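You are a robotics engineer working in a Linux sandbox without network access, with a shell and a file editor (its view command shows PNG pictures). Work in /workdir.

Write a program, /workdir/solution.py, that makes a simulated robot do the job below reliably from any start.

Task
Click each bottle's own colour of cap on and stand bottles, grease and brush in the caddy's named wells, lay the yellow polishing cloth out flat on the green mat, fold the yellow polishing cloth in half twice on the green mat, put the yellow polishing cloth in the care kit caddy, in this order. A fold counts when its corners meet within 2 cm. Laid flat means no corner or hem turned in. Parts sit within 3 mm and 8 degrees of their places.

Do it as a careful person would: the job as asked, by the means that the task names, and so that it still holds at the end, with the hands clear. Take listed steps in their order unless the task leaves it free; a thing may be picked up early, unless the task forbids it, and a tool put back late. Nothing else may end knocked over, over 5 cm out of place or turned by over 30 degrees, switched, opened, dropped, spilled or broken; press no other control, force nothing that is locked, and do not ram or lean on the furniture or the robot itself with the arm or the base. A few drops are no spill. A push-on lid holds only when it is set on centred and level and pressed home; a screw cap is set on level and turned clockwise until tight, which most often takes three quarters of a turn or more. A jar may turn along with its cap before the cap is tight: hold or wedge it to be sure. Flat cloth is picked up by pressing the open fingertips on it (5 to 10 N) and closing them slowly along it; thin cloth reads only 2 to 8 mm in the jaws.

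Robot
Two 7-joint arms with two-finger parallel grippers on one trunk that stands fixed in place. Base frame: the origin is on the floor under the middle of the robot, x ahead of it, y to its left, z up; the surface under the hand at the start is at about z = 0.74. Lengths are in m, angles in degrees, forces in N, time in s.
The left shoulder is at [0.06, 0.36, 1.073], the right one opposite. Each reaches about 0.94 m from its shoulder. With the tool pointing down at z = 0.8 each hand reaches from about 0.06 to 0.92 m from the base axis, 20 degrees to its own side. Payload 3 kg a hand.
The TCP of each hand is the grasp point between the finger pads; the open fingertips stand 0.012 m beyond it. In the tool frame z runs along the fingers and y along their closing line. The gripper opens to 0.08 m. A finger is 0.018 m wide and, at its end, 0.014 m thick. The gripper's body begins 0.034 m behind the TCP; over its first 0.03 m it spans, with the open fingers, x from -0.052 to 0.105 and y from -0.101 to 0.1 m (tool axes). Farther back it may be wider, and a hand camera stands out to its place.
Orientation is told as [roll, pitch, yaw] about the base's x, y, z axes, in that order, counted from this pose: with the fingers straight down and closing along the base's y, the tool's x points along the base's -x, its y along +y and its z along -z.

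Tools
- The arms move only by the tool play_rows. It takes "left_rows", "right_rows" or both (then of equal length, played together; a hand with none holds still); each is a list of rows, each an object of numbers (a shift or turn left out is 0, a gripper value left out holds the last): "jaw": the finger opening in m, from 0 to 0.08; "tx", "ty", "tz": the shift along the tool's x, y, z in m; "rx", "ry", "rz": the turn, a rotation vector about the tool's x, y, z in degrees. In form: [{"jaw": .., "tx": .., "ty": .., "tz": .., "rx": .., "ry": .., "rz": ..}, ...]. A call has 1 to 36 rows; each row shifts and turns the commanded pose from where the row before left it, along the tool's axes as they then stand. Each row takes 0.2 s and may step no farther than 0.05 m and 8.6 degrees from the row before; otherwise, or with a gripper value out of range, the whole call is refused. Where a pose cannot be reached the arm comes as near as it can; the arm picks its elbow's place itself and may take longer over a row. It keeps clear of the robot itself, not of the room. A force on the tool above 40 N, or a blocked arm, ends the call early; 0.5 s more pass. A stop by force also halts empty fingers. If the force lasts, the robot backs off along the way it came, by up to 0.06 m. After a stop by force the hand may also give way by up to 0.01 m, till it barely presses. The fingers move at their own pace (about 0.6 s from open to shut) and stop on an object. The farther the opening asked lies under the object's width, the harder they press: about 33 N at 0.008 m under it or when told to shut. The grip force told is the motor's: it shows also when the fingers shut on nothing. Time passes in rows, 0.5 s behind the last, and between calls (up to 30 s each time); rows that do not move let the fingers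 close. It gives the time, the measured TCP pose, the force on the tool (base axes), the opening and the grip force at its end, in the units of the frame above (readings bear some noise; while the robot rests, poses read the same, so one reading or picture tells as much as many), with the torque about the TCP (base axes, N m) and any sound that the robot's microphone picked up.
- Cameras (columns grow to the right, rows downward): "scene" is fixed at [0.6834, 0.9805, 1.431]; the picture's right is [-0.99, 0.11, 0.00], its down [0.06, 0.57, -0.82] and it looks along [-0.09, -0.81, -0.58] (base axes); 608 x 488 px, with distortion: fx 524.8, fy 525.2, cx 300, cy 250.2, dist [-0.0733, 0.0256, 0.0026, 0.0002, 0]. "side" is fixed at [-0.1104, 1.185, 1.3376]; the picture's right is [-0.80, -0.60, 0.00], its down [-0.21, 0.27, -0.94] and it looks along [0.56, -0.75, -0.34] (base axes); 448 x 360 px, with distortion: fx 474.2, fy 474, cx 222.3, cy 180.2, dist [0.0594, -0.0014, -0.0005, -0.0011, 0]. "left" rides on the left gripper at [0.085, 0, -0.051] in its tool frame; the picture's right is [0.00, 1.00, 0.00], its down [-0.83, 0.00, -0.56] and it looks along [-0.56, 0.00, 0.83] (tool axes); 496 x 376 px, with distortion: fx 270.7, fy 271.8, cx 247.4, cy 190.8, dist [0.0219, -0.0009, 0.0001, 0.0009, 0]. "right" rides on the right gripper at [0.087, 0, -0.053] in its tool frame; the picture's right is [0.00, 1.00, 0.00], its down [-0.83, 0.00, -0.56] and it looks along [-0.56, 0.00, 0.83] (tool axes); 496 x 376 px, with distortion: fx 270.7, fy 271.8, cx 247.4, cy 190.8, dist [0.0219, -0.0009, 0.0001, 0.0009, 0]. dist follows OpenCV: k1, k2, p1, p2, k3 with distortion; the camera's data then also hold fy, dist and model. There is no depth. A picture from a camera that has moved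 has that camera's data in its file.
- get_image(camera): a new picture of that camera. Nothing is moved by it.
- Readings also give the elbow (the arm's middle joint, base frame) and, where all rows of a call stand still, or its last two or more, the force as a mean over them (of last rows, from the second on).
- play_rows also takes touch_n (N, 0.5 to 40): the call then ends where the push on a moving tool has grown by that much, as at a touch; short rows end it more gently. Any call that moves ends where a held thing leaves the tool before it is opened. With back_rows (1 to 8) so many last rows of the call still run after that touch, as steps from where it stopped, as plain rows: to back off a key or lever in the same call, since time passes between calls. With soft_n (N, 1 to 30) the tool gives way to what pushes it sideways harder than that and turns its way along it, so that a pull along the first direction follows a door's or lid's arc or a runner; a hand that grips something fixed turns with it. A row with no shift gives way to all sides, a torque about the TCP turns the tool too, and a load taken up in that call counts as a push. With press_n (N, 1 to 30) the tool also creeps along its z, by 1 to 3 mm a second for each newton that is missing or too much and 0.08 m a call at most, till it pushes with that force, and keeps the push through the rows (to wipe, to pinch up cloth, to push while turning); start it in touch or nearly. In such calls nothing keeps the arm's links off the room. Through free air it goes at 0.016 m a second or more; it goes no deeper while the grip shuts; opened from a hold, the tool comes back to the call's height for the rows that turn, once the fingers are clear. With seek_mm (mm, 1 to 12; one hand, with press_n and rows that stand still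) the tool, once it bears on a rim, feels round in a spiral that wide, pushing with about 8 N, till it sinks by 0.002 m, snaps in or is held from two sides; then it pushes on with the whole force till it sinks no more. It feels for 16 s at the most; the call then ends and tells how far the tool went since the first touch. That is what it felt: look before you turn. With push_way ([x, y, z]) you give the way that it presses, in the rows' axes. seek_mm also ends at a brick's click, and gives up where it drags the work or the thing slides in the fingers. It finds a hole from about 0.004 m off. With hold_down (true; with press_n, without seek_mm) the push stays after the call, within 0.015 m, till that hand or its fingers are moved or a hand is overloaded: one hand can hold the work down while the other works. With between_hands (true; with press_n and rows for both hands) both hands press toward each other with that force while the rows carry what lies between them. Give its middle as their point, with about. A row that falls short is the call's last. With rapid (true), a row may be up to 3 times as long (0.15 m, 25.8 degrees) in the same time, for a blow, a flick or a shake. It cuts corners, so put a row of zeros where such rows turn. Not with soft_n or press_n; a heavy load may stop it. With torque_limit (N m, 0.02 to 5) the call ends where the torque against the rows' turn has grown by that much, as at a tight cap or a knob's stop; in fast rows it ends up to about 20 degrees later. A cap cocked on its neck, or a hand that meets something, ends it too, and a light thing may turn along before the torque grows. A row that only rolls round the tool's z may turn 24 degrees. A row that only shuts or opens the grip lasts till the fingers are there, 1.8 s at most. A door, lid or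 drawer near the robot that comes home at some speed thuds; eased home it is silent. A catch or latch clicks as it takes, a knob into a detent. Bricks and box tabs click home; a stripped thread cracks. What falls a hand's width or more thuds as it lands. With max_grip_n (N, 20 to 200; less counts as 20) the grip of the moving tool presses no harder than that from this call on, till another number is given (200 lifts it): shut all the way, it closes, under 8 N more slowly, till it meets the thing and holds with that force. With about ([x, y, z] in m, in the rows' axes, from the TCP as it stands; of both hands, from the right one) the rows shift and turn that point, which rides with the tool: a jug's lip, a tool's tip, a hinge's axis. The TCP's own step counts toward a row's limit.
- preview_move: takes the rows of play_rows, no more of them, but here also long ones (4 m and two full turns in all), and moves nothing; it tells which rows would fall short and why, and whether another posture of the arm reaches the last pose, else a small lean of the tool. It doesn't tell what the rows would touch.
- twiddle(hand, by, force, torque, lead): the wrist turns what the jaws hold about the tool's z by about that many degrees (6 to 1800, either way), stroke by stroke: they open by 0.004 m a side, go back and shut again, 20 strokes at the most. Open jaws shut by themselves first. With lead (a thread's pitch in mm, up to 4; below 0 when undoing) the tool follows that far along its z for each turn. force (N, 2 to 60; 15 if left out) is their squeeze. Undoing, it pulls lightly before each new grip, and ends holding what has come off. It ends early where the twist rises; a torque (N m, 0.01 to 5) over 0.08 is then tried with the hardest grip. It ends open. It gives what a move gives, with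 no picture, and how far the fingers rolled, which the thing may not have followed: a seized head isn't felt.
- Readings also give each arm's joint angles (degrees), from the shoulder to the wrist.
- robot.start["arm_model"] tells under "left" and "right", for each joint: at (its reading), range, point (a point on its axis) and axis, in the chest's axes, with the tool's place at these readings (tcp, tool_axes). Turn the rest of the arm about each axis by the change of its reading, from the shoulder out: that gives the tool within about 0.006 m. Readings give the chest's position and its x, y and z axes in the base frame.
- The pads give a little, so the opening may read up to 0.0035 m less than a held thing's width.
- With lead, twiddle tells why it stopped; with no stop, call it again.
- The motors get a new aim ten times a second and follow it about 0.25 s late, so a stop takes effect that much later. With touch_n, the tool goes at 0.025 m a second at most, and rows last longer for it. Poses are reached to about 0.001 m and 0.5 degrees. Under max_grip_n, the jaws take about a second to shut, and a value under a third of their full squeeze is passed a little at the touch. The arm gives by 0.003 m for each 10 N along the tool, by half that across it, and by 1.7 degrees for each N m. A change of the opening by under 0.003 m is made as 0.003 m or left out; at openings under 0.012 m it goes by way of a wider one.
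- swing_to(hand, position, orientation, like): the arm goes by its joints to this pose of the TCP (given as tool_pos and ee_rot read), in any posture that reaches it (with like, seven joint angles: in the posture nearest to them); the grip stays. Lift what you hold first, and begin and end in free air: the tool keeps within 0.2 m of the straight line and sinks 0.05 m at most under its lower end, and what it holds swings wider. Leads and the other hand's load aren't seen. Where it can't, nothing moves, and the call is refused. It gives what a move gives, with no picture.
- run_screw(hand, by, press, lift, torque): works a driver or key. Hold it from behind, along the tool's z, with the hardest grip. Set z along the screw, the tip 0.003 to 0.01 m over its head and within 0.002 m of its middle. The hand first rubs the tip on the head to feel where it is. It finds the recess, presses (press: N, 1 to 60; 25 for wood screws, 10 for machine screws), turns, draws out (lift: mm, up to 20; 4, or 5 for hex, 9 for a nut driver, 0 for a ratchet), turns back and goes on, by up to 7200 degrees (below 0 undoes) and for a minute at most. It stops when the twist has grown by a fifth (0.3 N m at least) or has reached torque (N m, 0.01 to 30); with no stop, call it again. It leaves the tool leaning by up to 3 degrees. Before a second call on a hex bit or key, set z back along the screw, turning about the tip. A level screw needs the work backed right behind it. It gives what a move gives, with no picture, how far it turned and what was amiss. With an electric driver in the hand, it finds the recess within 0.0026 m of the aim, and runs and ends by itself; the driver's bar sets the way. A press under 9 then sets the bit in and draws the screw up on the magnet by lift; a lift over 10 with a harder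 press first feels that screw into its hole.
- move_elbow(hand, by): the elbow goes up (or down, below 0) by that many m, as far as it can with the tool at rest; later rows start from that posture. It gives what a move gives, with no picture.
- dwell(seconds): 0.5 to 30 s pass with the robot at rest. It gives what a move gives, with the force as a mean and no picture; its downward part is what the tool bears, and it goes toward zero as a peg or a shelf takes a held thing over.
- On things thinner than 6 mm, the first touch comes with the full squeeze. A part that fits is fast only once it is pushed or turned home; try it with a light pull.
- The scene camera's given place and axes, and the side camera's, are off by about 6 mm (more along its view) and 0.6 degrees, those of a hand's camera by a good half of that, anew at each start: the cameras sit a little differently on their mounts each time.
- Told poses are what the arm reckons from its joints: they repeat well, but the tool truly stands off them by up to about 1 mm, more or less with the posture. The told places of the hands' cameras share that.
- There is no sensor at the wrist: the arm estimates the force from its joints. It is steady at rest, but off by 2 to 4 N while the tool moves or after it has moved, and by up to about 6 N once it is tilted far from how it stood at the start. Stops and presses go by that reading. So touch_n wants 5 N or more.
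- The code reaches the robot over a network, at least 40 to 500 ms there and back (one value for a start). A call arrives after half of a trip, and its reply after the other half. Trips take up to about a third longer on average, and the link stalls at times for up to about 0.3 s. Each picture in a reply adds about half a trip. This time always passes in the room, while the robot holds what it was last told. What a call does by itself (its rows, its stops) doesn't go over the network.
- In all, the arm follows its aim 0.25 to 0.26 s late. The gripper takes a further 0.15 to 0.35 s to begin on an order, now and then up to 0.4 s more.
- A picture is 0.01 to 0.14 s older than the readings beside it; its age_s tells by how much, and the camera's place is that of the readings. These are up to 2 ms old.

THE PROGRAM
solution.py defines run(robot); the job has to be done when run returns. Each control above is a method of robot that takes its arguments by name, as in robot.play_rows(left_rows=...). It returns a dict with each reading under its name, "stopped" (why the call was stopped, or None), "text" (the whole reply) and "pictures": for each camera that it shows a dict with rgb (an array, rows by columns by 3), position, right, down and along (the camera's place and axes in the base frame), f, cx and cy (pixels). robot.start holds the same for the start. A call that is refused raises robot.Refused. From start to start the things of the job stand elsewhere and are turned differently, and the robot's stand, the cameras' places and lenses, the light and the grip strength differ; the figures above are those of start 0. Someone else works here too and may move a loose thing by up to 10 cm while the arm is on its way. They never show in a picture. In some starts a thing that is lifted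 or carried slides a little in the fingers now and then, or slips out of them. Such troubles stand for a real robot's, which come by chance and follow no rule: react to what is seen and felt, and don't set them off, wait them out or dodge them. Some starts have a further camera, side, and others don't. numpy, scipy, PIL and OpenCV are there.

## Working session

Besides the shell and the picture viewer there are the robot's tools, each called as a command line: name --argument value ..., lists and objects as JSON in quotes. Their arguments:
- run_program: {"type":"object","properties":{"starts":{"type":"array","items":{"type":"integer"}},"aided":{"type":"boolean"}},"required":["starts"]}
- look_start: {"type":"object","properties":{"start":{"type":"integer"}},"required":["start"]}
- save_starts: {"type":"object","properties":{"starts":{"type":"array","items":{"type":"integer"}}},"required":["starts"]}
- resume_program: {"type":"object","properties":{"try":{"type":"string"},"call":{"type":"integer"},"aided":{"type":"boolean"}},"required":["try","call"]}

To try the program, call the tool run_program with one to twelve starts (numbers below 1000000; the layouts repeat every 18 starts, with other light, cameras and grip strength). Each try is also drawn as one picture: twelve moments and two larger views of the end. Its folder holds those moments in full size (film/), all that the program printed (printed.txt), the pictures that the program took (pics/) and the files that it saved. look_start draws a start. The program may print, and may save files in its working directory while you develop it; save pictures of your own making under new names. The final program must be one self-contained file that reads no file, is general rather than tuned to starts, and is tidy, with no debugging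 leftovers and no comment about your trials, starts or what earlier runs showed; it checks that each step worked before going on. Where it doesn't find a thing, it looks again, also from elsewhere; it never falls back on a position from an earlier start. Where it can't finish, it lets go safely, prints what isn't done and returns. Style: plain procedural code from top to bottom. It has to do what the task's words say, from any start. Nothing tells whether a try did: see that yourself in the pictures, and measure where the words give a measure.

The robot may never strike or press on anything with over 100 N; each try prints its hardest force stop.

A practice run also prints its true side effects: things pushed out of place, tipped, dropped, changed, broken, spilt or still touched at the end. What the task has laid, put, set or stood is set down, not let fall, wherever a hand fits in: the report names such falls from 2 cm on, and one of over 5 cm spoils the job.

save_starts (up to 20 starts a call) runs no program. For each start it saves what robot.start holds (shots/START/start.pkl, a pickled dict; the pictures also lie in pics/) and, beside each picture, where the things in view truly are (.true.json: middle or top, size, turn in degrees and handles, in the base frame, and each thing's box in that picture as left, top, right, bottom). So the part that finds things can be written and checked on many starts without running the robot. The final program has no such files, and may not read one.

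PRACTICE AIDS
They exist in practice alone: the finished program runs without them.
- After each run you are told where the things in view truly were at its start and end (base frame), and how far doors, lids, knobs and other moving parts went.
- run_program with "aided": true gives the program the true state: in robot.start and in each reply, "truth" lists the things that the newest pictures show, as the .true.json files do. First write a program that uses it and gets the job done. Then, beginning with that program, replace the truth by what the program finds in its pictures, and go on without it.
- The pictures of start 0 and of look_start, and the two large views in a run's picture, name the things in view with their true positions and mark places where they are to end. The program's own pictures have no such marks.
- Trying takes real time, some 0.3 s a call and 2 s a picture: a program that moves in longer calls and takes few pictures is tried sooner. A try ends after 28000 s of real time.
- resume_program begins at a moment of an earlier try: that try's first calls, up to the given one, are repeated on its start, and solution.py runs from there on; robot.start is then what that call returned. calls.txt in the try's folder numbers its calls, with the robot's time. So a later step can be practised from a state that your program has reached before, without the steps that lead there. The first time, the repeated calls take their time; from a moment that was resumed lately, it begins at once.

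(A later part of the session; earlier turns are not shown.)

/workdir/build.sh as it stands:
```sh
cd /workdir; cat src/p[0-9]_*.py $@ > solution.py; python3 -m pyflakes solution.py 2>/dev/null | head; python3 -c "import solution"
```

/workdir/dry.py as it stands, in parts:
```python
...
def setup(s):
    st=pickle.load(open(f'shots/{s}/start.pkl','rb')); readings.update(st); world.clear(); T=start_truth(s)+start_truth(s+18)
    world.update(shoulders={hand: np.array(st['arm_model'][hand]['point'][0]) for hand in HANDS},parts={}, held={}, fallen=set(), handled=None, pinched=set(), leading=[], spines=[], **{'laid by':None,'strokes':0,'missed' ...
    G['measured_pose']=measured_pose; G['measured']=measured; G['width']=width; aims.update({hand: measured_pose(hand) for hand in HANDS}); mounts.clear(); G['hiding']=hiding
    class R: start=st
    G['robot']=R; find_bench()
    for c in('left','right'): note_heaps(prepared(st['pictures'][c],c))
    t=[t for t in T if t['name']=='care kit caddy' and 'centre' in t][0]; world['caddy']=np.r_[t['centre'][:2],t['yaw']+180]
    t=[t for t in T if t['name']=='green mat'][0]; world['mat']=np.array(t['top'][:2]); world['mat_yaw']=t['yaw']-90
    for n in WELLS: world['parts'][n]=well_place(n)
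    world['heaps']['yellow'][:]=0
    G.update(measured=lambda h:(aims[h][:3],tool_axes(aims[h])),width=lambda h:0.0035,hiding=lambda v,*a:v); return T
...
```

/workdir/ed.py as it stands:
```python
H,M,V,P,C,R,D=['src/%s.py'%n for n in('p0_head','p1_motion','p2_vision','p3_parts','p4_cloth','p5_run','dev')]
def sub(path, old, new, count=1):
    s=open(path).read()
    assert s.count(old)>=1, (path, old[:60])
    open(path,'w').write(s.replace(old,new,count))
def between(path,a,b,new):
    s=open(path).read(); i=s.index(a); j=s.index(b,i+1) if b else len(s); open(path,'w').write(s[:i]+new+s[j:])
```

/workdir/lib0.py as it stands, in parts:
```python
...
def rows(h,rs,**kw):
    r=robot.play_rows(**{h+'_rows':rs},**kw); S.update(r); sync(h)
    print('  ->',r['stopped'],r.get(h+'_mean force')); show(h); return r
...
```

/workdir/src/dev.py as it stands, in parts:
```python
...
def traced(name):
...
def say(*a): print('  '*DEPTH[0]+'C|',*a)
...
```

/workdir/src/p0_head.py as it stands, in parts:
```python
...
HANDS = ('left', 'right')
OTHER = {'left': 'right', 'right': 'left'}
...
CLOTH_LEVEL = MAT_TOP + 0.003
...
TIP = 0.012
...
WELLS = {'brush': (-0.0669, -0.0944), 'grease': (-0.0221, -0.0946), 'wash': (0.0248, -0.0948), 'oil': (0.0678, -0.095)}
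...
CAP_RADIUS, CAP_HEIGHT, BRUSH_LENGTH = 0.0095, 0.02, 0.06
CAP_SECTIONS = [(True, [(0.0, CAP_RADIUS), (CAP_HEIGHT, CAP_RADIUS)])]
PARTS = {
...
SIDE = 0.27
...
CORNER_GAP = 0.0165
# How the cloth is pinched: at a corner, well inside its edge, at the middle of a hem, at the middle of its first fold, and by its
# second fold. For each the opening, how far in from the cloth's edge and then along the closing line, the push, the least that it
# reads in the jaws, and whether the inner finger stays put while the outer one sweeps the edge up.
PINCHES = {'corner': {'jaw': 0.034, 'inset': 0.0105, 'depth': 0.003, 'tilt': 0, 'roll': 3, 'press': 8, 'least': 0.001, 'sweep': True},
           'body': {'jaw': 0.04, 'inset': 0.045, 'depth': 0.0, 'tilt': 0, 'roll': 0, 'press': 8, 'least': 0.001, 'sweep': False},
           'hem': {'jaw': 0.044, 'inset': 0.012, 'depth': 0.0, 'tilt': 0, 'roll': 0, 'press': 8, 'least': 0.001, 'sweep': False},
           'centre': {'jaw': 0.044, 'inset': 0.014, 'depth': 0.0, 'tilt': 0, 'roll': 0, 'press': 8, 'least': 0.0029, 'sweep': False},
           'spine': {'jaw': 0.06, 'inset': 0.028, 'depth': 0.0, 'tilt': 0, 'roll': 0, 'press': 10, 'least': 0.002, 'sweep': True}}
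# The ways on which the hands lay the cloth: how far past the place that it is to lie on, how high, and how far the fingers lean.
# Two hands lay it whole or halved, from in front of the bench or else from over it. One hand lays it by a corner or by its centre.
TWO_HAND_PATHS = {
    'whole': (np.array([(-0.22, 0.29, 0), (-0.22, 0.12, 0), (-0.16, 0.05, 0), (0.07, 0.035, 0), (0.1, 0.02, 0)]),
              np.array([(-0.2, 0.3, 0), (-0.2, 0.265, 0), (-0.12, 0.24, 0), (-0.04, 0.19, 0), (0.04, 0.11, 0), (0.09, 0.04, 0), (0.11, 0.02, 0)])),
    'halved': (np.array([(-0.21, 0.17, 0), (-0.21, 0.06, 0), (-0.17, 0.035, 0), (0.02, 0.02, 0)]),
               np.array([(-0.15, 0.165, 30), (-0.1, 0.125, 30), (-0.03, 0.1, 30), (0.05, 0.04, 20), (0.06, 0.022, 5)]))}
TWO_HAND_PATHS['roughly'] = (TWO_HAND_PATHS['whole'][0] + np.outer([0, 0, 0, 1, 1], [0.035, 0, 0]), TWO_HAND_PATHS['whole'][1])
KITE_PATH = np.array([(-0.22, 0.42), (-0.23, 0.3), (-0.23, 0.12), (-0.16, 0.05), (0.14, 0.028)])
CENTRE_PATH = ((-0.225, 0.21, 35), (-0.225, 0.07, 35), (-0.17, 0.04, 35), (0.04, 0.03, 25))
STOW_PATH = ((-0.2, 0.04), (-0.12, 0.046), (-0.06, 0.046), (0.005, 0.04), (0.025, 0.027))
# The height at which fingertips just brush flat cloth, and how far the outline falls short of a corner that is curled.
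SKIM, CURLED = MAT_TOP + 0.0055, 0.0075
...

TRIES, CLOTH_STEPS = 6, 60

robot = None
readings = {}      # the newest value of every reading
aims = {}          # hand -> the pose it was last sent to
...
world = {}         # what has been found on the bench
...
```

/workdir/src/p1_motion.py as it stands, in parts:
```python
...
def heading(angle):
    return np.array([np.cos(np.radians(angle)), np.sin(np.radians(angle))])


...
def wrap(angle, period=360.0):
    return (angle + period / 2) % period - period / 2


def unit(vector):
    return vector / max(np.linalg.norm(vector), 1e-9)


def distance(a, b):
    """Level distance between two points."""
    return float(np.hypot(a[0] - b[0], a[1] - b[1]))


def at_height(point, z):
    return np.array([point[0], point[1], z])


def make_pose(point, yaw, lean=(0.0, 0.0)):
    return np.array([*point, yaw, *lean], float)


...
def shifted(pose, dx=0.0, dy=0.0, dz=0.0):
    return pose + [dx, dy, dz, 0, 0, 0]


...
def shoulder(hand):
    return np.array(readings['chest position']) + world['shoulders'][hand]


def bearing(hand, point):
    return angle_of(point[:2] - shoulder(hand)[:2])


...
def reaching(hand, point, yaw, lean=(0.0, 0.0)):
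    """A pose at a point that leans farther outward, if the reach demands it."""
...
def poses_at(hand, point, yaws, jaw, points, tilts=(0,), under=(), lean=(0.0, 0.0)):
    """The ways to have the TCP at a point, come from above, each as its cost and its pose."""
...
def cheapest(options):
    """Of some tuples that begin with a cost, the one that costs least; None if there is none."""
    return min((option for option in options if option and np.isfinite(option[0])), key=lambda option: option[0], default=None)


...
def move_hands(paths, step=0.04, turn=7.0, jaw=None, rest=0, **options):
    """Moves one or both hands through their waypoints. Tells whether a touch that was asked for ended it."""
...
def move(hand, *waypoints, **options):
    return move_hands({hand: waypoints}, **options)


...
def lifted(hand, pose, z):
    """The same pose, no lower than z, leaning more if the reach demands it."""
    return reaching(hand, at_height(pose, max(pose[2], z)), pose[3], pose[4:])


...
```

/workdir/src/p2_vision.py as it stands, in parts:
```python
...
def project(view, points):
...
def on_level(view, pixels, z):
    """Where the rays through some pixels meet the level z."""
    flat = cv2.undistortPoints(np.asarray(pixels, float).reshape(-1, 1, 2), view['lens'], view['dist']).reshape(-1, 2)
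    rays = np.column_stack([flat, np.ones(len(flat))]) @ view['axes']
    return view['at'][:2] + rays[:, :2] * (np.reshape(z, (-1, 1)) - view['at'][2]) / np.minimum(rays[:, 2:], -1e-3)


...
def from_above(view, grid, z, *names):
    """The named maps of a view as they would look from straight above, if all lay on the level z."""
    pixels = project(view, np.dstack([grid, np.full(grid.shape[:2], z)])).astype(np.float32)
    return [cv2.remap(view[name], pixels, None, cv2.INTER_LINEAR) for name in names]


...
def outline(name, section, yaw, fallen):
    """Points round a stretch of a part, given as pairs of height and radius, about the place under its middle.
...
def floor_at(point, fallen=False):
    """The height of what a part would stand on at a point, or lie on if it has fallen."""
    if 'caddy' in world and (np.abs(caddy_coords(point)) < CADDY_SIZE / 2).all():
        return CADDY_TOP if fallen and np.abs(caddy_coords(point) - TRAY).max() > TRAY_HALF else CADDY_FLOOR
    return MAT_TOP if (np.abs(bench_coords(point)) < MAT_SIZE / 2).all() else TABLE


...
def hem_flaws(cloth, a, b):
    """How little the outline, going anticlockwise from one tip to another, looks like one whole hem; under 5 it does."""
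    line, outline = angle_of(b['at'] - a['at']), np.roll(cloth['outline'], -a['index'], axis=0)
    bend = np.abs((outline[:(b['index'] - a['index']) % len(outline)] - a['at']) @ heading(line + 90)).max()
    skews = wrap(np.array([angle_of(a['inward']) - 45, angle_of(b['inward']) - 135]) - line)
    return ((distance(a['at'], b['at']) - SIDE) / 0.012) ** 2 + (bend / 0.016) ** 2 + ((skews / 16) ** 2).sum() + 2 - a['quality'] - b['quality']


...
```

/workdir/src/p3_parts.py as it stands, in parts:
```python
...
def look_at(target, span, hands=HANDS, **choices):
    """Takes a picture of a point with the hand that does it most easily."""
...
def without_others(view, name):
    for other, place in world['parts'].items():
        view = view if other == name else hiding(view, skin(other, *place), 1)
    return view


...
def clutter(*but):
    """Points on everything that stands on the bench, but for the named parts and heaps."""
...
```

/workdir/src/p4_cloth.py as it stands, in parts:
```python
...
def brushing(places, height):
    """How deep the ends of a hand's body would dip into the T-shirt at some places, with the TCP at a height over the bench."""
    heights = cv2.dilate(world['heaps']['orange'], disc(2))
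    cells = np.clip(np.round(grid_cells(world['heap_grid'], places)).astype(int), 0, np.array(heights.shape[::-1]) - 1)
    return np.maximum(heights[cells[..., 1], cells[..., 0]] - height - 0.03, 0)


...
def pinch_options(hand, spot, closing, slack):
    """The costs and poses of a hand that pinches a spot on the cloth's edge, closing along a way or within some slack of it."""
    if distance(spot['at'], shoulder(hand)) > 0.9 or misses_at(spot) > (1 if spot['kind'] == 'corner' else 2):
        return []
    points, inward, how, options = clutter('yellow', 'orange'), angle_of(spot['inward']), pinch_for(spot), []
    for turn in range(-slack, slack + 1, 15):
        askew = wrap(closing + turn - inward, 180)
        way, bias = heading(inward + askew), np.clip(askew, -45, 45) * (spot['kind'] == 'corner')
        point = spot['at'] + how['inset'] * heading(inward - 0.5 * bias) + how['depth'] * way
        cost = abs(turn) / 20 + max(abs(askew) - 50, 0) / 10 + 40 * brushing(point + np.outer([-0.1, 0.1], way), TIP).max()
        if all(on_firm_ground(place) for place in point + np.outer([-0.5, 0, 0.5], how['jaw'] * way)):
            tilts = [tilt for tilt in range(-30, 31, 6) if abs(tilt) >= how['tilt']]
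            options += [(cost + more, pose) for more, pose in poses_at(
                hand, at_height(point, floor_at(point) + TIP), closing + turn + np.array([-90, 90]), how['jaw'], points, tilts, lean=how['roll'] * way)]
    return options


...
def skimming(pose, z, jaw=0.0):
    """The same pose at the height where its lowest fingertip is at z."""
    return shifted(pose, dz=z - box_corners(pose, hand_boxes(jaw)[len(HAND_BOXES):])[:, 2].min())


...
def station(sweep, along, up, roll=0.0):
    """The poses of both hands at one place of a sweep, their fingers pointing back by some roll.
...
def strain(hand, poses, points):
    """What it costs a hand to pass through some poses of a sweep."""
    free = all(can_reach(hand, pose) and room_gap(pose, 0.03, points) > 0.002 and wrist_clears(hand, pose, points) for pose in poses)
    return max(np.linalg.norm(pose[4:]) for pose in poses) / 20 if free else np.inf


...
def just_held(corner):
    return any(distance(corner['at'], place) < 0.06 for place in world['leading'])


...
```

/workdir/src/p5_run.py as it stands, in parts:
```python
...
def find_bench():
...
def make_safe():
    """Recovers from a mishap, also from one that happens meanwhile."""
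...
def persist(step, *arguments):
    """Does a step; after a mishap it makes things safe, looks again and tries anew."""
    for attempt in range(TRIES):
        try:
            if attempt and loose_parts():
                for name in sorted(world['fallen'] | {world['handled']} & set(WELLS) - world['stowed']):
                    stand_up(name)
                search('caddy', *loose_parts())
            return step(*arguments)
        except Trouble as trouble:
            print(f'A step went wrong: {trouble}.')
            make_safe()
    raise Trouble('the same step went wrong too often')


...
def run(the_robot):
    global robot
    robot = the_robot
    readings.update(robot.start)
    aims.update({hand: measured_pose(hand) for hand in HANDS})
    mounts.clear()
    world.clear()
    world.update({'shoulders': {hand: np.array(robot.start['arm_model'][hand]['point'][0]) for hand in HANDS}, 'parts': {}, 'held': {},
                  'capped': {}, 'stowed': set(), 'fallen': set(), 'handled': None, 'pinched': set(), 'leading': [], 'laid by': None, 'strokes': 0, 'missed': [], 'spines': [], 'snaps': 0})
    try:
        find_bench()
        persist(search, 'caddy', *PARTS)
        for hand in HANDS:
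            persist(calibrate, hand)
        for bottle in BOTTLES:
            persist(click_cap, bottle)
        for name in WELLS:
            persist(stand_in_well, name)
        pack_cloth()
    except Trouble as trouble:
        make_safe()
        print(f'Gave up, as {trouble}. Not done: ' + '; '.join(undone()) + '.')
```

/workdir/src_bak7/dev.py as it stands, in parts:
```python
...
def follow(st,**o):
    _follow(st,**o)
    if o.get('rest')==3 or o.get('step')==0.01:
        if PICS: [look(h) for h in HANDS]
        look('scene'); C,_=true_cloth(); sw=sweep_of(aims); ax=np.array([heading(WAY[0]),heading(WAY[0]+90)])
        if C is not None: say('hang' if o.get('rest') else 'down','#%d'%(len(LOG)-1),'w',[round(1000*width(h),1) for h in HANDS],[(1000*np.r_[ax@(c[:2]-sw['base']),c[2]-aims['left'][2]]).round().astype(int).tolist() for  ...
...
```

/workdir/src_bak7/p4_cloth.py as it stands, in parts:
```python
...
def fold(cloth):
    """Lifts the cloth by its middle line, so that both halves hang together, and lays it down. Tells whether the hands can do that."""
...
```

```bash
cd /workdir; sed -n 243,270p src/p4_cloth.py; awk 'length>140 {print FILENAME":"FNR": "$0}' src/p*.py; sed -n 1,216p src/p2_vision.py
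```

```text
            spots = bases[:, None] + np.outer(places[:, 0], way) + aside * span / 2 * across
            far = np.linalg.norm(spots - shoulder(hand)[:2], axis=2).max(axis=1)
            costs += far + 25 * np.maximum(far - 0.79, 0) + 1000 * np.maximum(far - 0.885, 0)
            costs += 40 * np.maximum(*(brushing(spots + end * way, places[:, 1]).max(axis=1) for end in (-0.1, 0.1)))
        if abs(line - natural) < 80:
            yield costs.min(), {'base': bases[costs.argmin()], 'way': line + side, 'line': line, 'span': span}


def plan_sweep(sketches, places):
    """The best of some sketched sweeps, with the grips in which the arms pass its places (along, up); None if they can't."""
    points, now, plans = clutter('yellow', 'orange'), sweep_of(aims) if world['pinched'] else None, []
    for cost, sketch in sorted(sketches, key=lambda sketch: sketch[0])[:14]:
        grips = []
        for hand in HANDS:
            options = []
            for grip in itertools.product(range(-360, 541, 180), (0, 6, 12, 18, 24)):
                poses = [station({**sketch, 'left': grip, 'right': grip}, *place)[hand] for place in places] \
                    if -230 < (sketch['line'] + grip[0] - bearing(hand, sketch['base'])) * (1 if hand == 'left' else -1) < 135 else []
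                if poses and np.isfinite(strain(hand, poses, points)):
                    change = np.abs(grip - now[hand]) @ [1 / 20, 1 / 60] if now else grip[1] / 20
                    options.append((change + strain(hand, poses, points), np.array(grip, float), poses))
            grips.append(options)
        for left, right in itertools.product(*grips):
            crowded = max(crowding({'left': a, 'right': b}) for a, b in zip(left[2], right[2])) / (3 if now else 1)
            turn = abs(sketch['line'] - now['line']) / 60 if now else 0
            plans.append((cost + left[0] + right[0] + crowded + turn, {**sketch, 'left': left[1], 'right': right[1]}))
    return cheapest(plans) and cheapest(plans)[1]

src/p0_head.py:80:               np.array([(-0.2, 0.3, 0), (-0.2, 0.265, 0), (-0.12, 0.24, 0), (-0.04, 0.19, 0), (0.04, 0.11, 0), (0.09, 0.04, 0), (0.11, 0.02, 0)])),
src/p2_vision.py:263:     return foot + outline(name, np.column_stack([heights, np.interp(heights, *profile[np.argsort(profile[:, 0])].T)]), yaw, name in world['fallen'])
src/p2_vision.py:456:     return ((distance(a['at'], b['at']) - SIDE) / 0.012) ** 2 + (bend / 0.016) ** 2 + ((skews / 16) ** 2).sum() + 2 - a['quality'] - b['quality']
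src/p2_vision.py:475:             options.append((distance(tip, place) + 0.15 * rise, on_level(view, project(view, at_height(tip, CLOTH_LEVEL)), CLOTH_LEVEL + rise)[0]))
src/p2_vision.py:504:     rgb, yellow = from_above(view, corner + cell * (columns[None, :, None] * along + rows[:, None, None] * inward), CLOTH_LEVEL, 'rgb', 'yellow')
src/p3_parts.py:94:             views = [without_others(look_at(foot + [0, 0, 0.02], 0.22, yaws=side * np.array([40, 60, 20, 0]), tilts=(10, 0, 20, 30)), name) for side in (1, -1)]
src/p3_parts.py:386:             move(hand, lifted(hand, shifted(aims[hand], *0.03 * unit((shoulder(hand) - shoulder(OTHER[hand]))[:2])), aims[hand][2] + 0.04), step=0.015)
src/p4_cloth.py:61:                 hand, at_height(point, floor_at(point) + TIP), closing + turn + np.array([-90, 90]), how['jaw'], points, tilts, lean=how['roll'] * way)]
src/p4_cloth.py:93:     return [{'jaw': float(after), 'ty': float(side * min(before - after, 0.008) / 2)} for before, after in zip(openings, openings[1:])] + [{}] * 4
src/p4_cloth.py:160:         move_hands({hand: [make_pose(at_height(aims[hand], min(aims[hand][2], floor_at(aims[hand][:2]) + 0.025)), aims[hand][3], aims[hand][4:])]
src/p4_cloth.py:182:             cost = abs(wrap(yaw - world['mat_yaw'] - 15, 180)) / 20 + abs(yaw - bearing(hand, path[-1])) / 100 if turning else abs(yaw - aims[hand][3])
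src/p4_cloth.py:210:                            sweep['line'] + sweep[hand][0], -side * sweep[hand][1] * line - roll * way) for hand, side in zip(HANDS, (-1, 1))}
src/p4_cloth.py:287:     follow([station({key: now[key] + min(share * (2 if key in HANDS else 1), 1) * (goal[key] - now[key]) for key in now}, 0.0, up * path[0, 1])
src/p4_cloth.py:288:             for share, up in ((0.1, 0.4), (0.25, 0.7), (0.45, 0.95), (0.6, 1.0), (0.8, 1.0))] + [station(sweep, *path[0])], step=0.022, rest=3)
src/p4_cloth.py:315:             start, end = (skimming(reaching(hand, at_height(corner['at'] + depth * inward, SKIM + 0.02), yaw), SKIM) for depth in (0.06, 0.002))
src/p4_cloth.py:317:             cost = abs(turn) / 60 + abs(yaw - bearing(hand, end)) / 120 + 40 * brushing(end[:2] + np.outer([-0.1, 0.1], heading(yaw + 90)), TIP).max()
src/p4_cloth.py:334:     hems = [(hem_flaws(cloth, *ends), ends) for ends in itertools.permutations([corner for corner in cloth['corners'] if corner['quality'] > 0.25], 2)]
src/p4_cloth.py:357:         best = cheapest((cost / 6 - 3 * spot['quality'] - 10 * distance(spot['at'], cloth['middle']) + 2 * just_held(spot) + (hand == 'left'),
src/p4_cloth.py:456:             options.append((cost + abs(pose[4:] @ spot['inward'] - 18) / 4 + abs(yaw - pose[3]) / 200 + strain(hand, path, points), pose, path))
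src/p4_cloth.py:503:     best = cheapest((cost, hand, pose) for hand in HANDS for cost, pose in poses_at(hand, start, yaws, 0.04, clutter('yellow'), range(-18, 19, 6)))
src/p5_run.py:76:                   'capped': {}, 'stowed': set(), 'fallen': set(), 'handled': None, 'pinched': set(), 'leading': [], 'laid by': None, 'strokes': 0, 'missed': [], 'spines': [], 'snaps': 0})


# ---------------------------------------------------------------- pictures

def prepared(picture, camera):
    """A picture with its camera's pose as arrays, its colour maps, and the pixels that no finger hides."""
    view = {'camera': camera, 'rgb': balanced(picture['rgb'].astype(np.float32)),
            'told': (np.array(picture['position']), np.array([picture[name] for name in ('right', 'down', 'along')])),
            'lens': np.array([[picture['f'], 0, picture['cx']], [0, picture.get('fy', picture['f']), picture['cy']], [0, 0, 1]]),
            'dist': np.array(picture.get('dist', np.zeros(5)), float)}
    view = mounted(view, mounts.get(camera, np.zeros(6)))
    view.update(colour_maps(view['rgb']), free=np.ones(view['rgb'].shape[:2], np.float32))
    if camera in HANDS:
        pose = measured_pose(camera)
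        for box in hand_boxes(width(camera))[len(HAND_BOXES):]:
            view = hiding(view, box_corners(pose, [box]))
    return view


def hiding(view, points, margin=4):
    """The view without the patch that some points span."""
    free, hull = view['free'].copy(), cv2.convexHull(project(view, points).astype(np.int32))
    cv2.polylines(cv2.fillConvexPoly(free, hull, 0.0), [hull], True, 0.0, 2 * margin)
    return {**view, 'free': free}


def mounted(view, mount):
    """The view with its camera shifted (mm) and turned (degrees) in its own axes."""
    point, axes = view['told']
    turn = Rotation.from_rotvec(mount[3:], degrees=True).as_matrix()
    return {**view, 'at': point + mount[:3] @ axes / 1000, 'axes': turn.T @ axes}


def look(camera):
    return prepared(call('get_image', camera=camera)['pictures'][camera], camera)


def ramp(value, low, high):
    return np.clip((value - low) / (high - low), 0, 1).astype(np.float32)


def balanced(rgb):
    """The picture without the colour cast that its grey things show."""
    pixels = rgb[::4, ::4].reshape(-1, 3)
    top = pixels.max(axis=1)
    grey = (top > 50) & (top < 240) & (pixels.min(axis=1) > 0.68 * top) & (pixels @ [-0.5, 1, -0.5] < 0.07 * top)
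    if grey.sum() < 200:
        return rgb
    cast = np.median(pixels[grey] / pixels[grey].mean(axis=1, keepdims=True), axis=0)
    glare = ramp(rgb.min(axis=2, keepdims=True), 225, 250)
    return rgb / (cast + glare * (cast.min() - cast))


def colour_maps(rgb):
    """For each colour of the job, how surely each pixel has it (0 to 1)."""
    r, g, b = cv2.GaussianBlur(rgb, (0, 0), 0.7).transpose(2, 0, 1)
    top, low = np.maximum(np.maximum(r, g), b) + 10, np.minimum(np.minimum(r, g), b)
    redness = (r - g) / np.maximum(r - b, 1)
    warm = ramp((r - b) / top, 0.25, 0.45)
    greenness = g - (r + b) / 2
    greenish = ramp(greenness / top, 0.07, 0.13) * ramp((g - np.maximum(r, b)) / top, 0.0, 0.06)
    of_mat = greenness[(greenish > 0.9) & (greenness < 0.22 * top)]
    glaring = ramp(greenness / (np.percentile(of_mat, 80) if len(of_mat) > 3000 else 20), 1.25, 1.55)
    return {'blue': ramp((b - np.maximum(r, 0.9 * g)) / np.minimum(top, 150), 0.14, 0.32), 'mat': greenish,
            'green': greenish * np.maximum(ramp(greenness / top, 0.235, 0.3), glaring),
            'yellow': warm * ramp(redness, 0.46, 0.41) * ramp((g - b) / top, 0.22, 0.32),
            'wood': warm * ramp(redness, 0.36, 0.41) * ramp(redness, 0.64, 0.58),
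            'orange': warm * ramp(redness, 0.58, 0.64),
            'grey': ramp((top - 10 - low) / top, 0.3, 0.2), 'light': np.log(low + 10),
            'cream': np.log(low + 10) + 1.5 * np.clip(np.log((r + 10) / (b + 10)), -0.1, 0.1)}


def project(view, points):
    local = (np.asarray(points, float) - view['at']) @ view['axes'].T
    x, y = np.moveaxis(local[..., :2] / np.maximum(local[..., 2:], 1e-3), -1, 0)
    k1, k2, p1, p2, k3 = view['dist']
    r2 = np.minimum(x * x + y * y, 4.0)
    gain = 1 + k1 * r2 + k2 * r2 ** 2 + k3 * r2 ** 3
    bent = np.stack([x * gain + 2 * p1 * x * y + p2 * (r2 + 2 * x * x), y * gain + p1 * (r2 + 2 * y * y) + 2 * p2 * x * y], -1)
    return np.clip(bent * np.diag(view['lens'])[:2] + view['lens'][:2, 2], -2000, 2000)


def on_level(view, pixels, z):
    """Where the rays through some pixels meet the level z."""
    flat = cv2.undistortPoints(np.asarray(pixels, float).reshape(-1, 1, 2), view['lens'], view['dist']).reshape(-1, 2)
    rays = np.column_stack([flat, np.ones(len(flat))]) @ view['axes']
    return view['at'][:2] + rays[:, :2] * (np.reshape(z, (-1, 1)) - view['at'][2]) / np.minimum(rays[:, 2:], -1e-3)


def make_grid(middle, yaw, half_length, half_width, cell):
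    """Level points in rows and columns; the columns advance along the yaw."""
    along, across = (np.arange(-round(half / cell), round(half / cell) + 1) * cell for half in (half_length, half_width))
    return middle[:2] + along[None, :, None] * heading(yaw) + across[:, None, None] * heading(yaw + 90)


def grid_points(grid, cells):
    return grid[0, 0] + np.asarray(cells, float) @ np.array([grid[0, 1] - grid[0, 0], grid[1, 0] - grid[0, 0]])


def grid_cells(grid, points):
    return (points - grid[0, 0]) @ np.linalg.inv(np.array([grid[0, 1] - grid[0, 0], grid[1, 0] - grid[0, 0]]))


def from_above(view, grid, z, *names):
    """The named maps of a view as they would look from straight above, if all lay on the level z."""
    pixels = project(view, np.dstack([grid, np.full(grid.shape[:2], z)])).astype(np.float32)
    return [cv2.remap(view[name], pixels, None, cv2.INTER_LINEAR) for name in names]


def disc(radius):
    return cv2.getStructuringElement(cv2.MORPH_ELLIPSE, (2 * radius + 1, 2 * radius + 1))


def blobs(mask, least=1):
    """The connected patches of a mask, largest first, each as its cells (column, row)."""
    count, labels, stats, _ = cv2.connectedComponentsWithStats(mask.astype(np.uint8))
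    order = [k for k in 1 + np.argsort(-stats[1:count, cv2.CC_STAT_AREA]) if stats[k, cv2.CC_STAT_AREA] >= least]
    return [np.argwhere(labels == k)[:, ::-1] for k in order[:40]]


def rectangle(points):
    """Middle, yaw of the long side, length and breadth of the least rectangle round some points."""
    middle, (a, b), yaw = cv2.minAreaRect((points * 1000).astype(np.float32))
    return np.array(middle) / 1000, yaw if a >= b else yaw + 90, max(a, b) / 1000, min(a, b) / 1000


# ---------------------------------------------------------------- finding the mat, the wall and the caddy

def find_mat(views):
    """The mat's middle and the yaw of its long side, pointing away from the robot; None if it isn't seen."""
    grid = make_grid(np.array([0.65, 0.0]), 0, 0.6, 1.0, 0.004)
    best = None
    for view in views:
        green = cv2.morphologyEx((from_above(view, grid, MAT_TOP, 'mat')[0] > 0.5).astype(np.uint8), cv2.MORPH_OPEN, disc(7))
        for cells in blobs(green, 3000)[:1]:
            middle, yaw, length, breadth = rectangle(grid_points(grid, cells))
            error = abs(length - MAT_SIZE[0]) + abs(breadth - MAT_SIZE[1]) + (0 if view['camera'] in HANDS else 0.015)
            yaw = angle_of(middle) + wrap(yaw - angle_of(middle), 180)
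            if error < 0.12 and (best is None or error < best[0]):
                best = error, middle + (MAT_SIZE[0] - length) / 2 * heading(yaw), yaw
    return best and best[1:]


def find_wall(views):
    """The v of the bench's back edge: the first long step in brightness behind the mat."""
    grid = make_grid(bench_point(-0.1, -0.55), world['mat_yaw'], 0.4, 0.2, 0.004)
    edges = []
    for view in views:
        light, free, grey = from_above(view, grid, TABLE, 'light', 'free', 'grey')
        clear = cv2.erode((free * grey > 0.5).astype(np.uint8), disc(3)) > 0
        steps = np.where(clear, cv2.Sobel(cv2.GaussianBlur(light, (0, 0), 1.5), -1, 0, 1) / 8, np.nan)
        profile = np.array([abs(np.nanmedian(row)) if np.isfinite(row).sum() > 30 else 0.0 for row in steps])
        strong = np.flatnonzero(profile > max(0.012, 0.5 * profile.max()))
        if len(strong):
            edges.append(bench_coords(grid[strong[-1], 0])[1] - 0.005)
    return float(np.median(edges)) if edges else None


def find_words(view, middle, reach):
    """White words on a dark ground near a point: for each its pixel, its place and its length."""
    grid = make_grid(middle, 0, reach, reach, 0.0006)
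    light, free, grey = from_above(view, grid, CADDY_TOP, 'light', 'free', 'grey')
    ground = cv2.morphologyEx(cv2.GaussianBlur(light, (0, 0), 1.0), cv2.MORPH_OPEN, disc(12))
    shine = np.clip(np.exp(light - ground) - 1.2, 0, None) * (grey > 0.3)
    letters = (shine > np.maximum(0.3, 0.3 * cv2.dilate(shine, disc(8)))).astype(np.uint8)
    inside = cv2.erode((free > 0.5).astype(np.uint8), disc(4))
    words = []
    for cells in blobs(cv2.morphologyEx(letters, cv2.MORPH_CLOSE, disc(4)), 300):
        place, yaw, length, breadth = rectangle(grid_points(grid, cells))
        if 0.018 < length < 0.07 and 0.005 < breadth < 0.018 and inside[cells[:, 1], cells[:, 0]].all():
            place = grid_points(grid, cells.mean(axis=0))
            words.append({'pixel': project(view, at_height(place, CADDY_TOP)), 'yaw': yaw, 'length': length, 'breadth': breadth})
    return words


def caddy_points(caddy, local):
    """Points of the caddy (u along its row of wells, v toward its tray) in the base frame."""
    return caddy[:2] + np.asarray(local)[..., :2] @ np.array([heading(caddy[2]), heading(caddy[2] + 90)])


def find_caddy(view, near, reach=0.25):
    """The caddy's x, y and yaw from its labels, with the pairs (label, pixel) behind them; or None."""
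    words = find_words(view, near, reach)
    pairs = [(k, word, on_level(view, word['pixel'], label[2])[0]) for word in words for k, label in enumerate(LABELS)
             if abs(word['length'] - label[3]) < 0.003 and abs(word['breadth'] - label[4]) < 0.003]
    best = None
    for (k1, word1, at1), (k2, word2, at2) in itertools.combinations(pairs, 2):
        if k1 == k2 or abs(distance(at1, at2) - distance(LABELS[k1], LABELS[k2])) > 0.004:
            continue
        yaw = angle_of(at2 - at1) - angle_of(LABELS[k2] - LABELS[k1])
        caddy = np.array([*(at1 - caddy_points([0, 0, yaw], LABELS[k1])), yaw])
        agree = [(k, word, at) for k, word, at in pairs
                 if distance(at, caddy_points(caddy, LABELS[k])) < 0.005 and abs(wrap(word['yaw'] - yaw, 180)) < 12]
        score = len(agree) - 50 * sum(abs(word['length'] - LABELS[k, 3]) for k, word, _ in agree)
        if 'caddy' in world:
            score += (abs(wrap(yaw - world['caddy'][2])) < 40) * (0.9 if distance(caddy, world['caddy']) < 0.015 else 0.3)
        if score > 2.4 and (best is None or score > best[0]):
            best = score, caddy, agree
    if best is None:
        return None
    _, caddy, agree = best
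    labels, places = LABELS[[k for k, _, _ in agree]], np.array([at for _, _, at in agree])
    caddy = least_squares(lambda guess: 1000 * (caddy_points(guess, labels) - places).ravel(), caddy, loss='soft_l1').x
    return caddy, [(k, word['pixel']) for k, word, _ in agree]


def fit_mount(sightings, caddy):
    """How a hand's camera sits on its mount, from several views of the labels; also the mean miss in mm."""
    def misses(unknown):
        found = [1000 * (on_level(mounted(view, unknown[:6]), [pixel for _, pixel in seen], LABELS[[k for k, _ in seen], 2])
                         - caddy_points(unknown[6:] * [0.001, 0.001, 1], LABELS[[k for k, _ in seen]])).ravel()
                 for view, seen in sightings]
        return np.concatenate(found + [0.3 * unknown[:6] / [3, 3, 3, 0.35, 0.35, 0.35]])
    fit = least_squares(misses, np.concatenate([np.zeros(6), caddy * [1000, 1000, 1]]), loss='soft_l1', f_scale=0.4)
    return fit.x[:6], np.abs(fit.fun[:-6]).mean()
```

```bash
cd /workdir; cat > e1.py <<'EOF'
from ed import *
sub(H,'''CAP_SECTIONS = [''','''# A part is a stack of stretches, each with whether it bears the part's colour and its radii at some heights. A cap rests at
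# its bottle's seat, and a fallen part is gripped at its waist.
CAP_SECTIONS = [''')
between(H,"# How the cloth is pinched","KITE_PATH =",'''# How the cloth is pinched: at a corner, well inside its edge, at the middle of a hem, at the middle of its first fold, and by its
# second fold. For each the opening, how far in from the cloth's edge and then along the closing line, the lean along that line,
# the push, the least that it reads in the jaws, and whether the inner finger stays put while the outer one sweeps the edge up.
PINCHES = {'corner': {'jaw': 0.034, 'inset': 0.0105, 'depth': 0.003, 'roll': 3, 'press': 8, 'least': 0.001, 'sweep': True},
           'body': {'jaw': 0.04, 'inset': 0.045, 'depth': 0.0, 'roll': 0, 'press': 8, 'least': 0.001, 'sweep': False},
           'hem': {'jaw': 0.044, 'inset': 0.012, 'depth': 0.0, 'roll': 0, 'press': 8, 'least': 0.001, 'sweep': False},
           'centre': {'jaw': 0.044, 'inset': 0.014, 'depth': 0.0, 'roll': 0, 'press': 8, 'least': 0.0029, 'sweep': False},
           'spine': {'jaw': 0.06, 'inset': 0.028, 'depth': 0.0, 'roll': 0, 'press': 10, 'least': 0.002, 'sweep': True}}
# The ways on which the hands lay the cloth: how far past the place that it is to lie on, how high, and how far the fingers lean.
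# Two hands lay it whole, halved, or roughly by any two tips: from in front of the bench or else from over it.
# One hand lays it by a corner, by its centre, or into the tray.
TWO_HAND_PATHS = {
    'whole': (np.array([(-0.22, 0.29, 0), (-0.22, 0.12, 0), (-0.16, 0.05, 0), (0.07, 0.035, 0), (0.1, 0.02, 0)]),
              np.array([(-0.2, 0.3, 0), (-0.2, 0.265, 0), (-0.12, 0.24, 0), (-0.04, 0.19, 0), (0.04, 0.11, 0), (0.09, 0.04, 0),
                        (0.11, 0.02, 0)])),
    'halved': (np.array([(-0.21, 0.17, 0), (-0.21, 0.06, 0), (-0.17, 0.035, 0), (0.02, 0.02, 0)]),
               np.array([(-0.15, 0.165, 30), (-0.1, 0.125, 30), (-0.03, 0.1, 30), (0.05, 0.04, 20), (0.06, 0.022, 5)]))}
TWO_HAND_PATHS['roughly'] = (TWO_HAND_PATHS['whole'][0] + np.outer([0, 0, 0, 1, 1], [0.035, 0, 0]), TWO_HAND_PATHS['whole'][1])
''')
sub(H,"TRIES, CLOTH_STEPS = 6, 60","# How often a step is tried, and how many steps the cloth may take.\nTRIES, CLOTH_STEPS = 6, 60")
sub(V,'''    return foot + outline(name, np.column_stack([heights, np.interp(heights, *profile[np.argsort(profile[:, 0])].T)]), yaw, name in world['fallen'])''',
'''    radii = np.interp(heights, *profile[np.argsort(profile[:, 0])].T)
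    return foot + outline(name, np.column_stack([heights, radii]), yaw, name in world['fallen'])''')
sub(V,'''    return ((distance(a['at'], b['at']) - SIDE) / 0.012) ** 2 + (bend / 0.016) ** 2 + ((skews / 16) ** 2).sum() + 2 - a['quality'] - b['quality']''',
'''    shape = ((distance(a['at'], b['at']) - SIDE) / 0.012) ** 2 + (bend / 0.016) ** 2 + ((skews / 16) ** 2).sum()
    return shape + 2 - a['quality'] - b['quality']''')
sub(V,'''            options.append((distance(tip, place) + 0.15 * rise, on_level(view, project(view, at_height(tip, CLOTH_LEVEL)), CLOTH_LEVEL + rise)[0]))''',
'''            pixel = project(view, at_height(tip, CLOTH_LEVEL))
            options.append((distance(tip, place) + 0.15 * rise, on_level(view, pixel, CLOTH_LEVEL + rise)[0]))''')
sub(V,'''    rgb, yellow = from_above(view, corner + cell * (columns[None, :, None] * along + rows[:, None, None] * inward), CLOTH_LEVEL, 'rgb', 'yellow')''',
'''    grid = corner + cell * (columns[None, :, None] * along + rows[:, None, None] * inward)
    rgb, yellow = from_above(view, grid, CLOTH_LEVEL, 'rgb', 'yellow')''')
sub(P,'''            views = [without_others(look_at(foot + [0, 0, 0.02], 0.22, yaws=side * np.array([40, 60, 20, 0]), tilts=(10, 0, 20, 30)), name) for side in (1, -1)]''',
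'''            views = [without_others(look_at(foot + [0, 0, 0.02], 0.22, yaws=yaws, tilts=(10, 0, 20, 30)), name)
                     for yaws in ((40, 60, 20, 0), (-40, -60, -20, 0))]''')
sub(P,'''        try:
            move(hand, lifted(hand, shifted(aims[hand], *0.03 * unit((shoulder(hand) - shoulder(OTHER[hand]))[:2])), aims[hand][2] + 0.04), step=0.015)''',
'''        apart = shifted(aims[hand], *0.03 * unit((shoulder(hand) - shoulder(OTHER[hand]))[:2]))
        try:
            move(hand, lifted(hand, apart, aims[hand][2] + 0.04), step=0.015)''')
sub(C,'''            tilts = [tilt for tilt in range(-30, 31, 6) if abs(tilt) >= how['tilt']]
            options += [(cost + more, pose) for more, pose in poses_at(
                hand, at_height(point, floor_at(point) + TIP), closing + turn + np.array([-90, 90]), how['jaw'], points, tilts, lean=how['roll'] * way)]''',
'''            point, yaws = at_height(point, floor_at(point) + TIP), closing + turn + np.array([-90, 90])
            options += [(cost + more, pose)
                        for more, pose in poses_at(hand, point, yaws, how['jaw'], points, range(-30, 31, 6), lean=how['roll'] * way)]''')
sub(C,'''    return [{'jaw': float(after), 'ty': float(side * min(before - after, 0.008) / 2)} for before, after in zip(openings, openings[1:])] + [{}] * 4''',
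'''    return [{'jaw': float(after), 'ty': float(side * min(before - after, 0.008) / 2)}
            for before, after in zip(openings, openings[1:])] + [{}] * 4''')
sub(C,'''        move_hands({hand: [make_pose(at_height(aims[hand], min(aims[hand][2], floor_at(aims[hand][:2]) + 0.025)), aims[hand][3], aims[hand][4:])]
                    for hand in holders}, step=0.015)''','''        move_hands({hand: [shifted(aims[hand], dz=min(floor_at(aims[hand][:2]) + 0.025 - aims[hand][2], 0.0))] for hand in holders},
                   step=0.015)''')
sub(C,'''            cost = abs(wrap(yaw - world['mat_yaw'] - 15, 180)) / 20 + abs(yaw - bearing(hand, path[-1])) / 100 if turning else abs(yaw - aims[hand][3])
''','''            askew = abs(wrap(yaw - world['mat_yaw'] - 15, 180))
            cost = askew / 20 + abs(yaw - bearing(hand, path[-1])) / 100 if turning else abs(yaw - aims[hand][3])
''')
sub(C,'''-side * sweep[hand][1] * line - roll * way) for hand, side in zip(HANDS, (-1, 1))}''','''-side * sweep[hand][1] * line - roll * way)
            for hand, side in zip(HANDS, (-1, 1))}''')
sub(C,'''    follow([station({key: now[key] + min(share * (2 if key in HANDS else 1), 1) * (goal[key] - now[key]) for key in now}, 0.0, up * path[0, 1])
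            for share, up in ((0.1, 0.4), (0.25, 0.7), (0.45, 0.95), (0.6, 1.0), (0.8, 1.0))] + [station(sweep, *path[0])], step=0.022, rest=3)
''','''    rise = []
    for share, up in ((0.1, 0.4), (0.25, 0.7), (0.45, 0.95), (0.6, 1.0), (0.8, 1.0)):
        between = {key: now[key] + min(share * (2 if key in HANDS else 1), 1) * (goal[key] - now[key]) for key in now}
        rise.append(station(between, 0.0, up * path[0, 1]))
    follow(rise + [station(sweep, *path[0])], step=0.022, rest=3)
''')
sub(C,'''            start, end = (skimming(reaching(hand, at_height(corner['at'] + depth * inward, SKIM + 0.02), yaw), SKIM) for depth in (0.06, 0.002))
''','''            start, end = (skimming(reaching(hand, at_height(corner['at'] + depth * inward, SKIM + 0.02), yaw), SKIM)
                          for depth in (0.06, 0.002))
''')
sub(C,'''            cost = abs(turn) / 60 + abs(yaw - bearing(hand, end)) / 120 + 40 * brushing(end[:2] + np.outer([-0.1, 0.1], heading(yaw + 90)), TIP).max()
            options.append((cost + strain(hand, path, points), hand, path))''','''            dip = brushing(end[:2] + np.outer([-0.1, 0.1], heading(yaw + 90)), TIP).max()
            options.append((abs(turn) / 60 + abs(yaw - bearing(hand, end)) / 120 + 40 * dip + strain(hand, path, points), hand, path))''')
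sub(C,'''    hems = [(hem_flaws(cloth, *ends), ends) for ends in itertools.permutations([corner for corner in cloth['corners'] if corner['quality'] > 0.25], 2)]
''','''    corners = [corner for corner in cloth['corners'] if corner['quality'] > 0.25]
    hems = [(hem_flaws(cloth, *ends), ends) for ends in itertools.permutations(corners, 2)]
''')
sub(C,'''        best = cheapest((cost / 6 - 3 * spot['quality'] - 10 * distance(spot['at'], cloth['middle']) + 2 * just_held(spot) + (hand == 'left'),
                         hand, pose, spot) for spot in spots for hand in HANDS
''','''        merits = [3 * spot['quality'] + 10 * distance(spot['at'], cloth['middle']) - 2 * just_held(spot) for spot in spots]
        best = cheapest((cost / 6 - merit + (hand == 'left'), hand, pose, spot) for merit, spot in zip(merits, spots) for hand in HANDS
''')
sub(C,'''            options.append((cost + abs(pose[4:] @ spot['inward'] - 18) / 4 + abs(yaw - pose[3]) / 200 + strain(hand, path, points), pose, path))''',
'''            awkward = abs(pose[4:] @ spot['inward'] - 18) / 4 + abs(yaw - pose[3]) / 200
            options.append((cost + awkward + strain(hand, path, points), pose, path))''')
sub(C,'''    best = cheapest((cost, hand, pose) for hand in HANDS for cost, pose in poses_at(hand, start, yaws, 0.04, clutter('yellow'), range(-18, 19, 6)))''',
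'''    best = cheapest((cost, hand, pose) for hand in HANDS
                    for cost, pose in poses_at(hand, start, yaws, 0.04, clutter('yellow'), range(-18, 19, 6)))''')
sub(C,'''                poses = [station({**sketch, 'left': grip, 'right': grip}, *place)[hand] for place in places] \\
                    if -230 < (sketch['line'] + grip[0] - bearing(hand, sketch['base'])) * (1 if hand == 'left' else -1) < 135 else []
                if poses and np.isfinite(strain(hand, poses, points)):''','''                if not -230 < (sketch['line'] + grip[0] - bearing(hand, sketch['base'])) * (1 if hand == 'left' else -1) < 135:
                    continue
                poses = [station({**sketch, 'left': grip, 'right': grip}, *place)[hand] for place in places]
                if np.isfinite(strain(hand, poses, points)):''')
between(R,"    world.update({'shoulders'","    try:\n        find_bench()",'''    world.update({'shoulders': {hand: np.array(robot.start['arm_model'][hand]['point'][0]) for hand in HANDS},
                  'parts': {}, 'held': {}, 'capped': {}, 'snaps': 0, 'stowed': set(), 'fallen': set(), 'handled': None,
                  'pinched': set(), 'leading': [], 'laid by': None, 'strokes': 0, 'missed': [], 'spines': []})
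''')
sub(R,"sorted(world['fallen'] | {world['handled']} & set(WELLS) - world['stowed'])","sorted((world['fallen'] | {world['handled']}) & set(WELLS) - world['stowed'])")
EOF
cp -r src src_bak14; timeout 500 python3 t22.py AE > v/dry_a.txt 2>&1; PYTHONPATH=. python3 e1.py; awk 'length>140 {print FILENAME":"FNR": "$0}' src/p*.py; timeout 500 python3 t22.py AE > v/dry_b.txt 2>&1; diff <(sed 's/ [0-9.]*s$//' v/dry_a.txt) <(sed 's/ [0-9.]*s$//' v/dry_b.txt); cat src/exp10.py | cut -c1-200; bash build.sh src/dev.py
```

```text
27c27
<   time 11.9
---
>   time 11.5
56c56
<   time 16.5
---
>   time 16.3


TMAX=900
def press_corner():
    cloth=see_cloth(0.25); way=unit(heading(world['spines'][0])+heading(world['spines'][1]))
    tip=tip_of(cloth['outline'],cloth['middle'],-way,1.0); C,_=true_cloth()
    if C[:,2].max()<CADDY_FLOOR+0.012: return
    at=tip+0.016*way
    best=cheapest((c,h,p) for h in HANDS for c,p in poses_at(h,at_height(at,CADDY_FLOOR+TIP+0.03),world['caddy'][2]+np.arange(0,360,45),0.0,clutter('yellow')))
    if not best: return
    _,h,p=best; say('PRESS'); travel(h,shifted(p,dz=0.02),jaw=0.0); move(h,p,step=0.01); move(h,shifted(p,dz=-0.032),step=0.003,touch_n=10); say('z %.1f'%(1000*(aims[h][2]-TIP-CADDY_FLOOR)))
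    call('play_rows',**{h+'_rows':[{}]*12},press_n=10); aims[h]=measured_pose(h); move(h,lifted(h,aims[h],TRAVEL_Z),step=0.02); see_cloth(0.25)
_cs=cloth_step
def cloth_step():
    done=_cs()
    if done: say('DONE t%.0f'%readings['t'])
    if done and readings['t']<850: press_corner()
    if done and readings['t']<620: say('AGAIN'); world['spines']=[]; return False
    return done
_pc=pack_cloth
def pack_cloth():
    try: _pc()
    except SystemError as e: print('END',e); make_safe()
```

```bash
cd /workdir; cat > src/exp12.py <<'EOF'


TMAX=1400
_cs=cloth_step
def cloth_step():
    done=_cs()
    if done: say('DONE t%.0f'%readings['t'])
    return done
_pc=pack_cloth
def pack_cloth():
    try: _pc()
    except SystemError as e: print('END',e); make_safe()
traced('stand_up')
EOF
bash build.sh src/dev.py src/exp12.py
```

```text
(no output)
```

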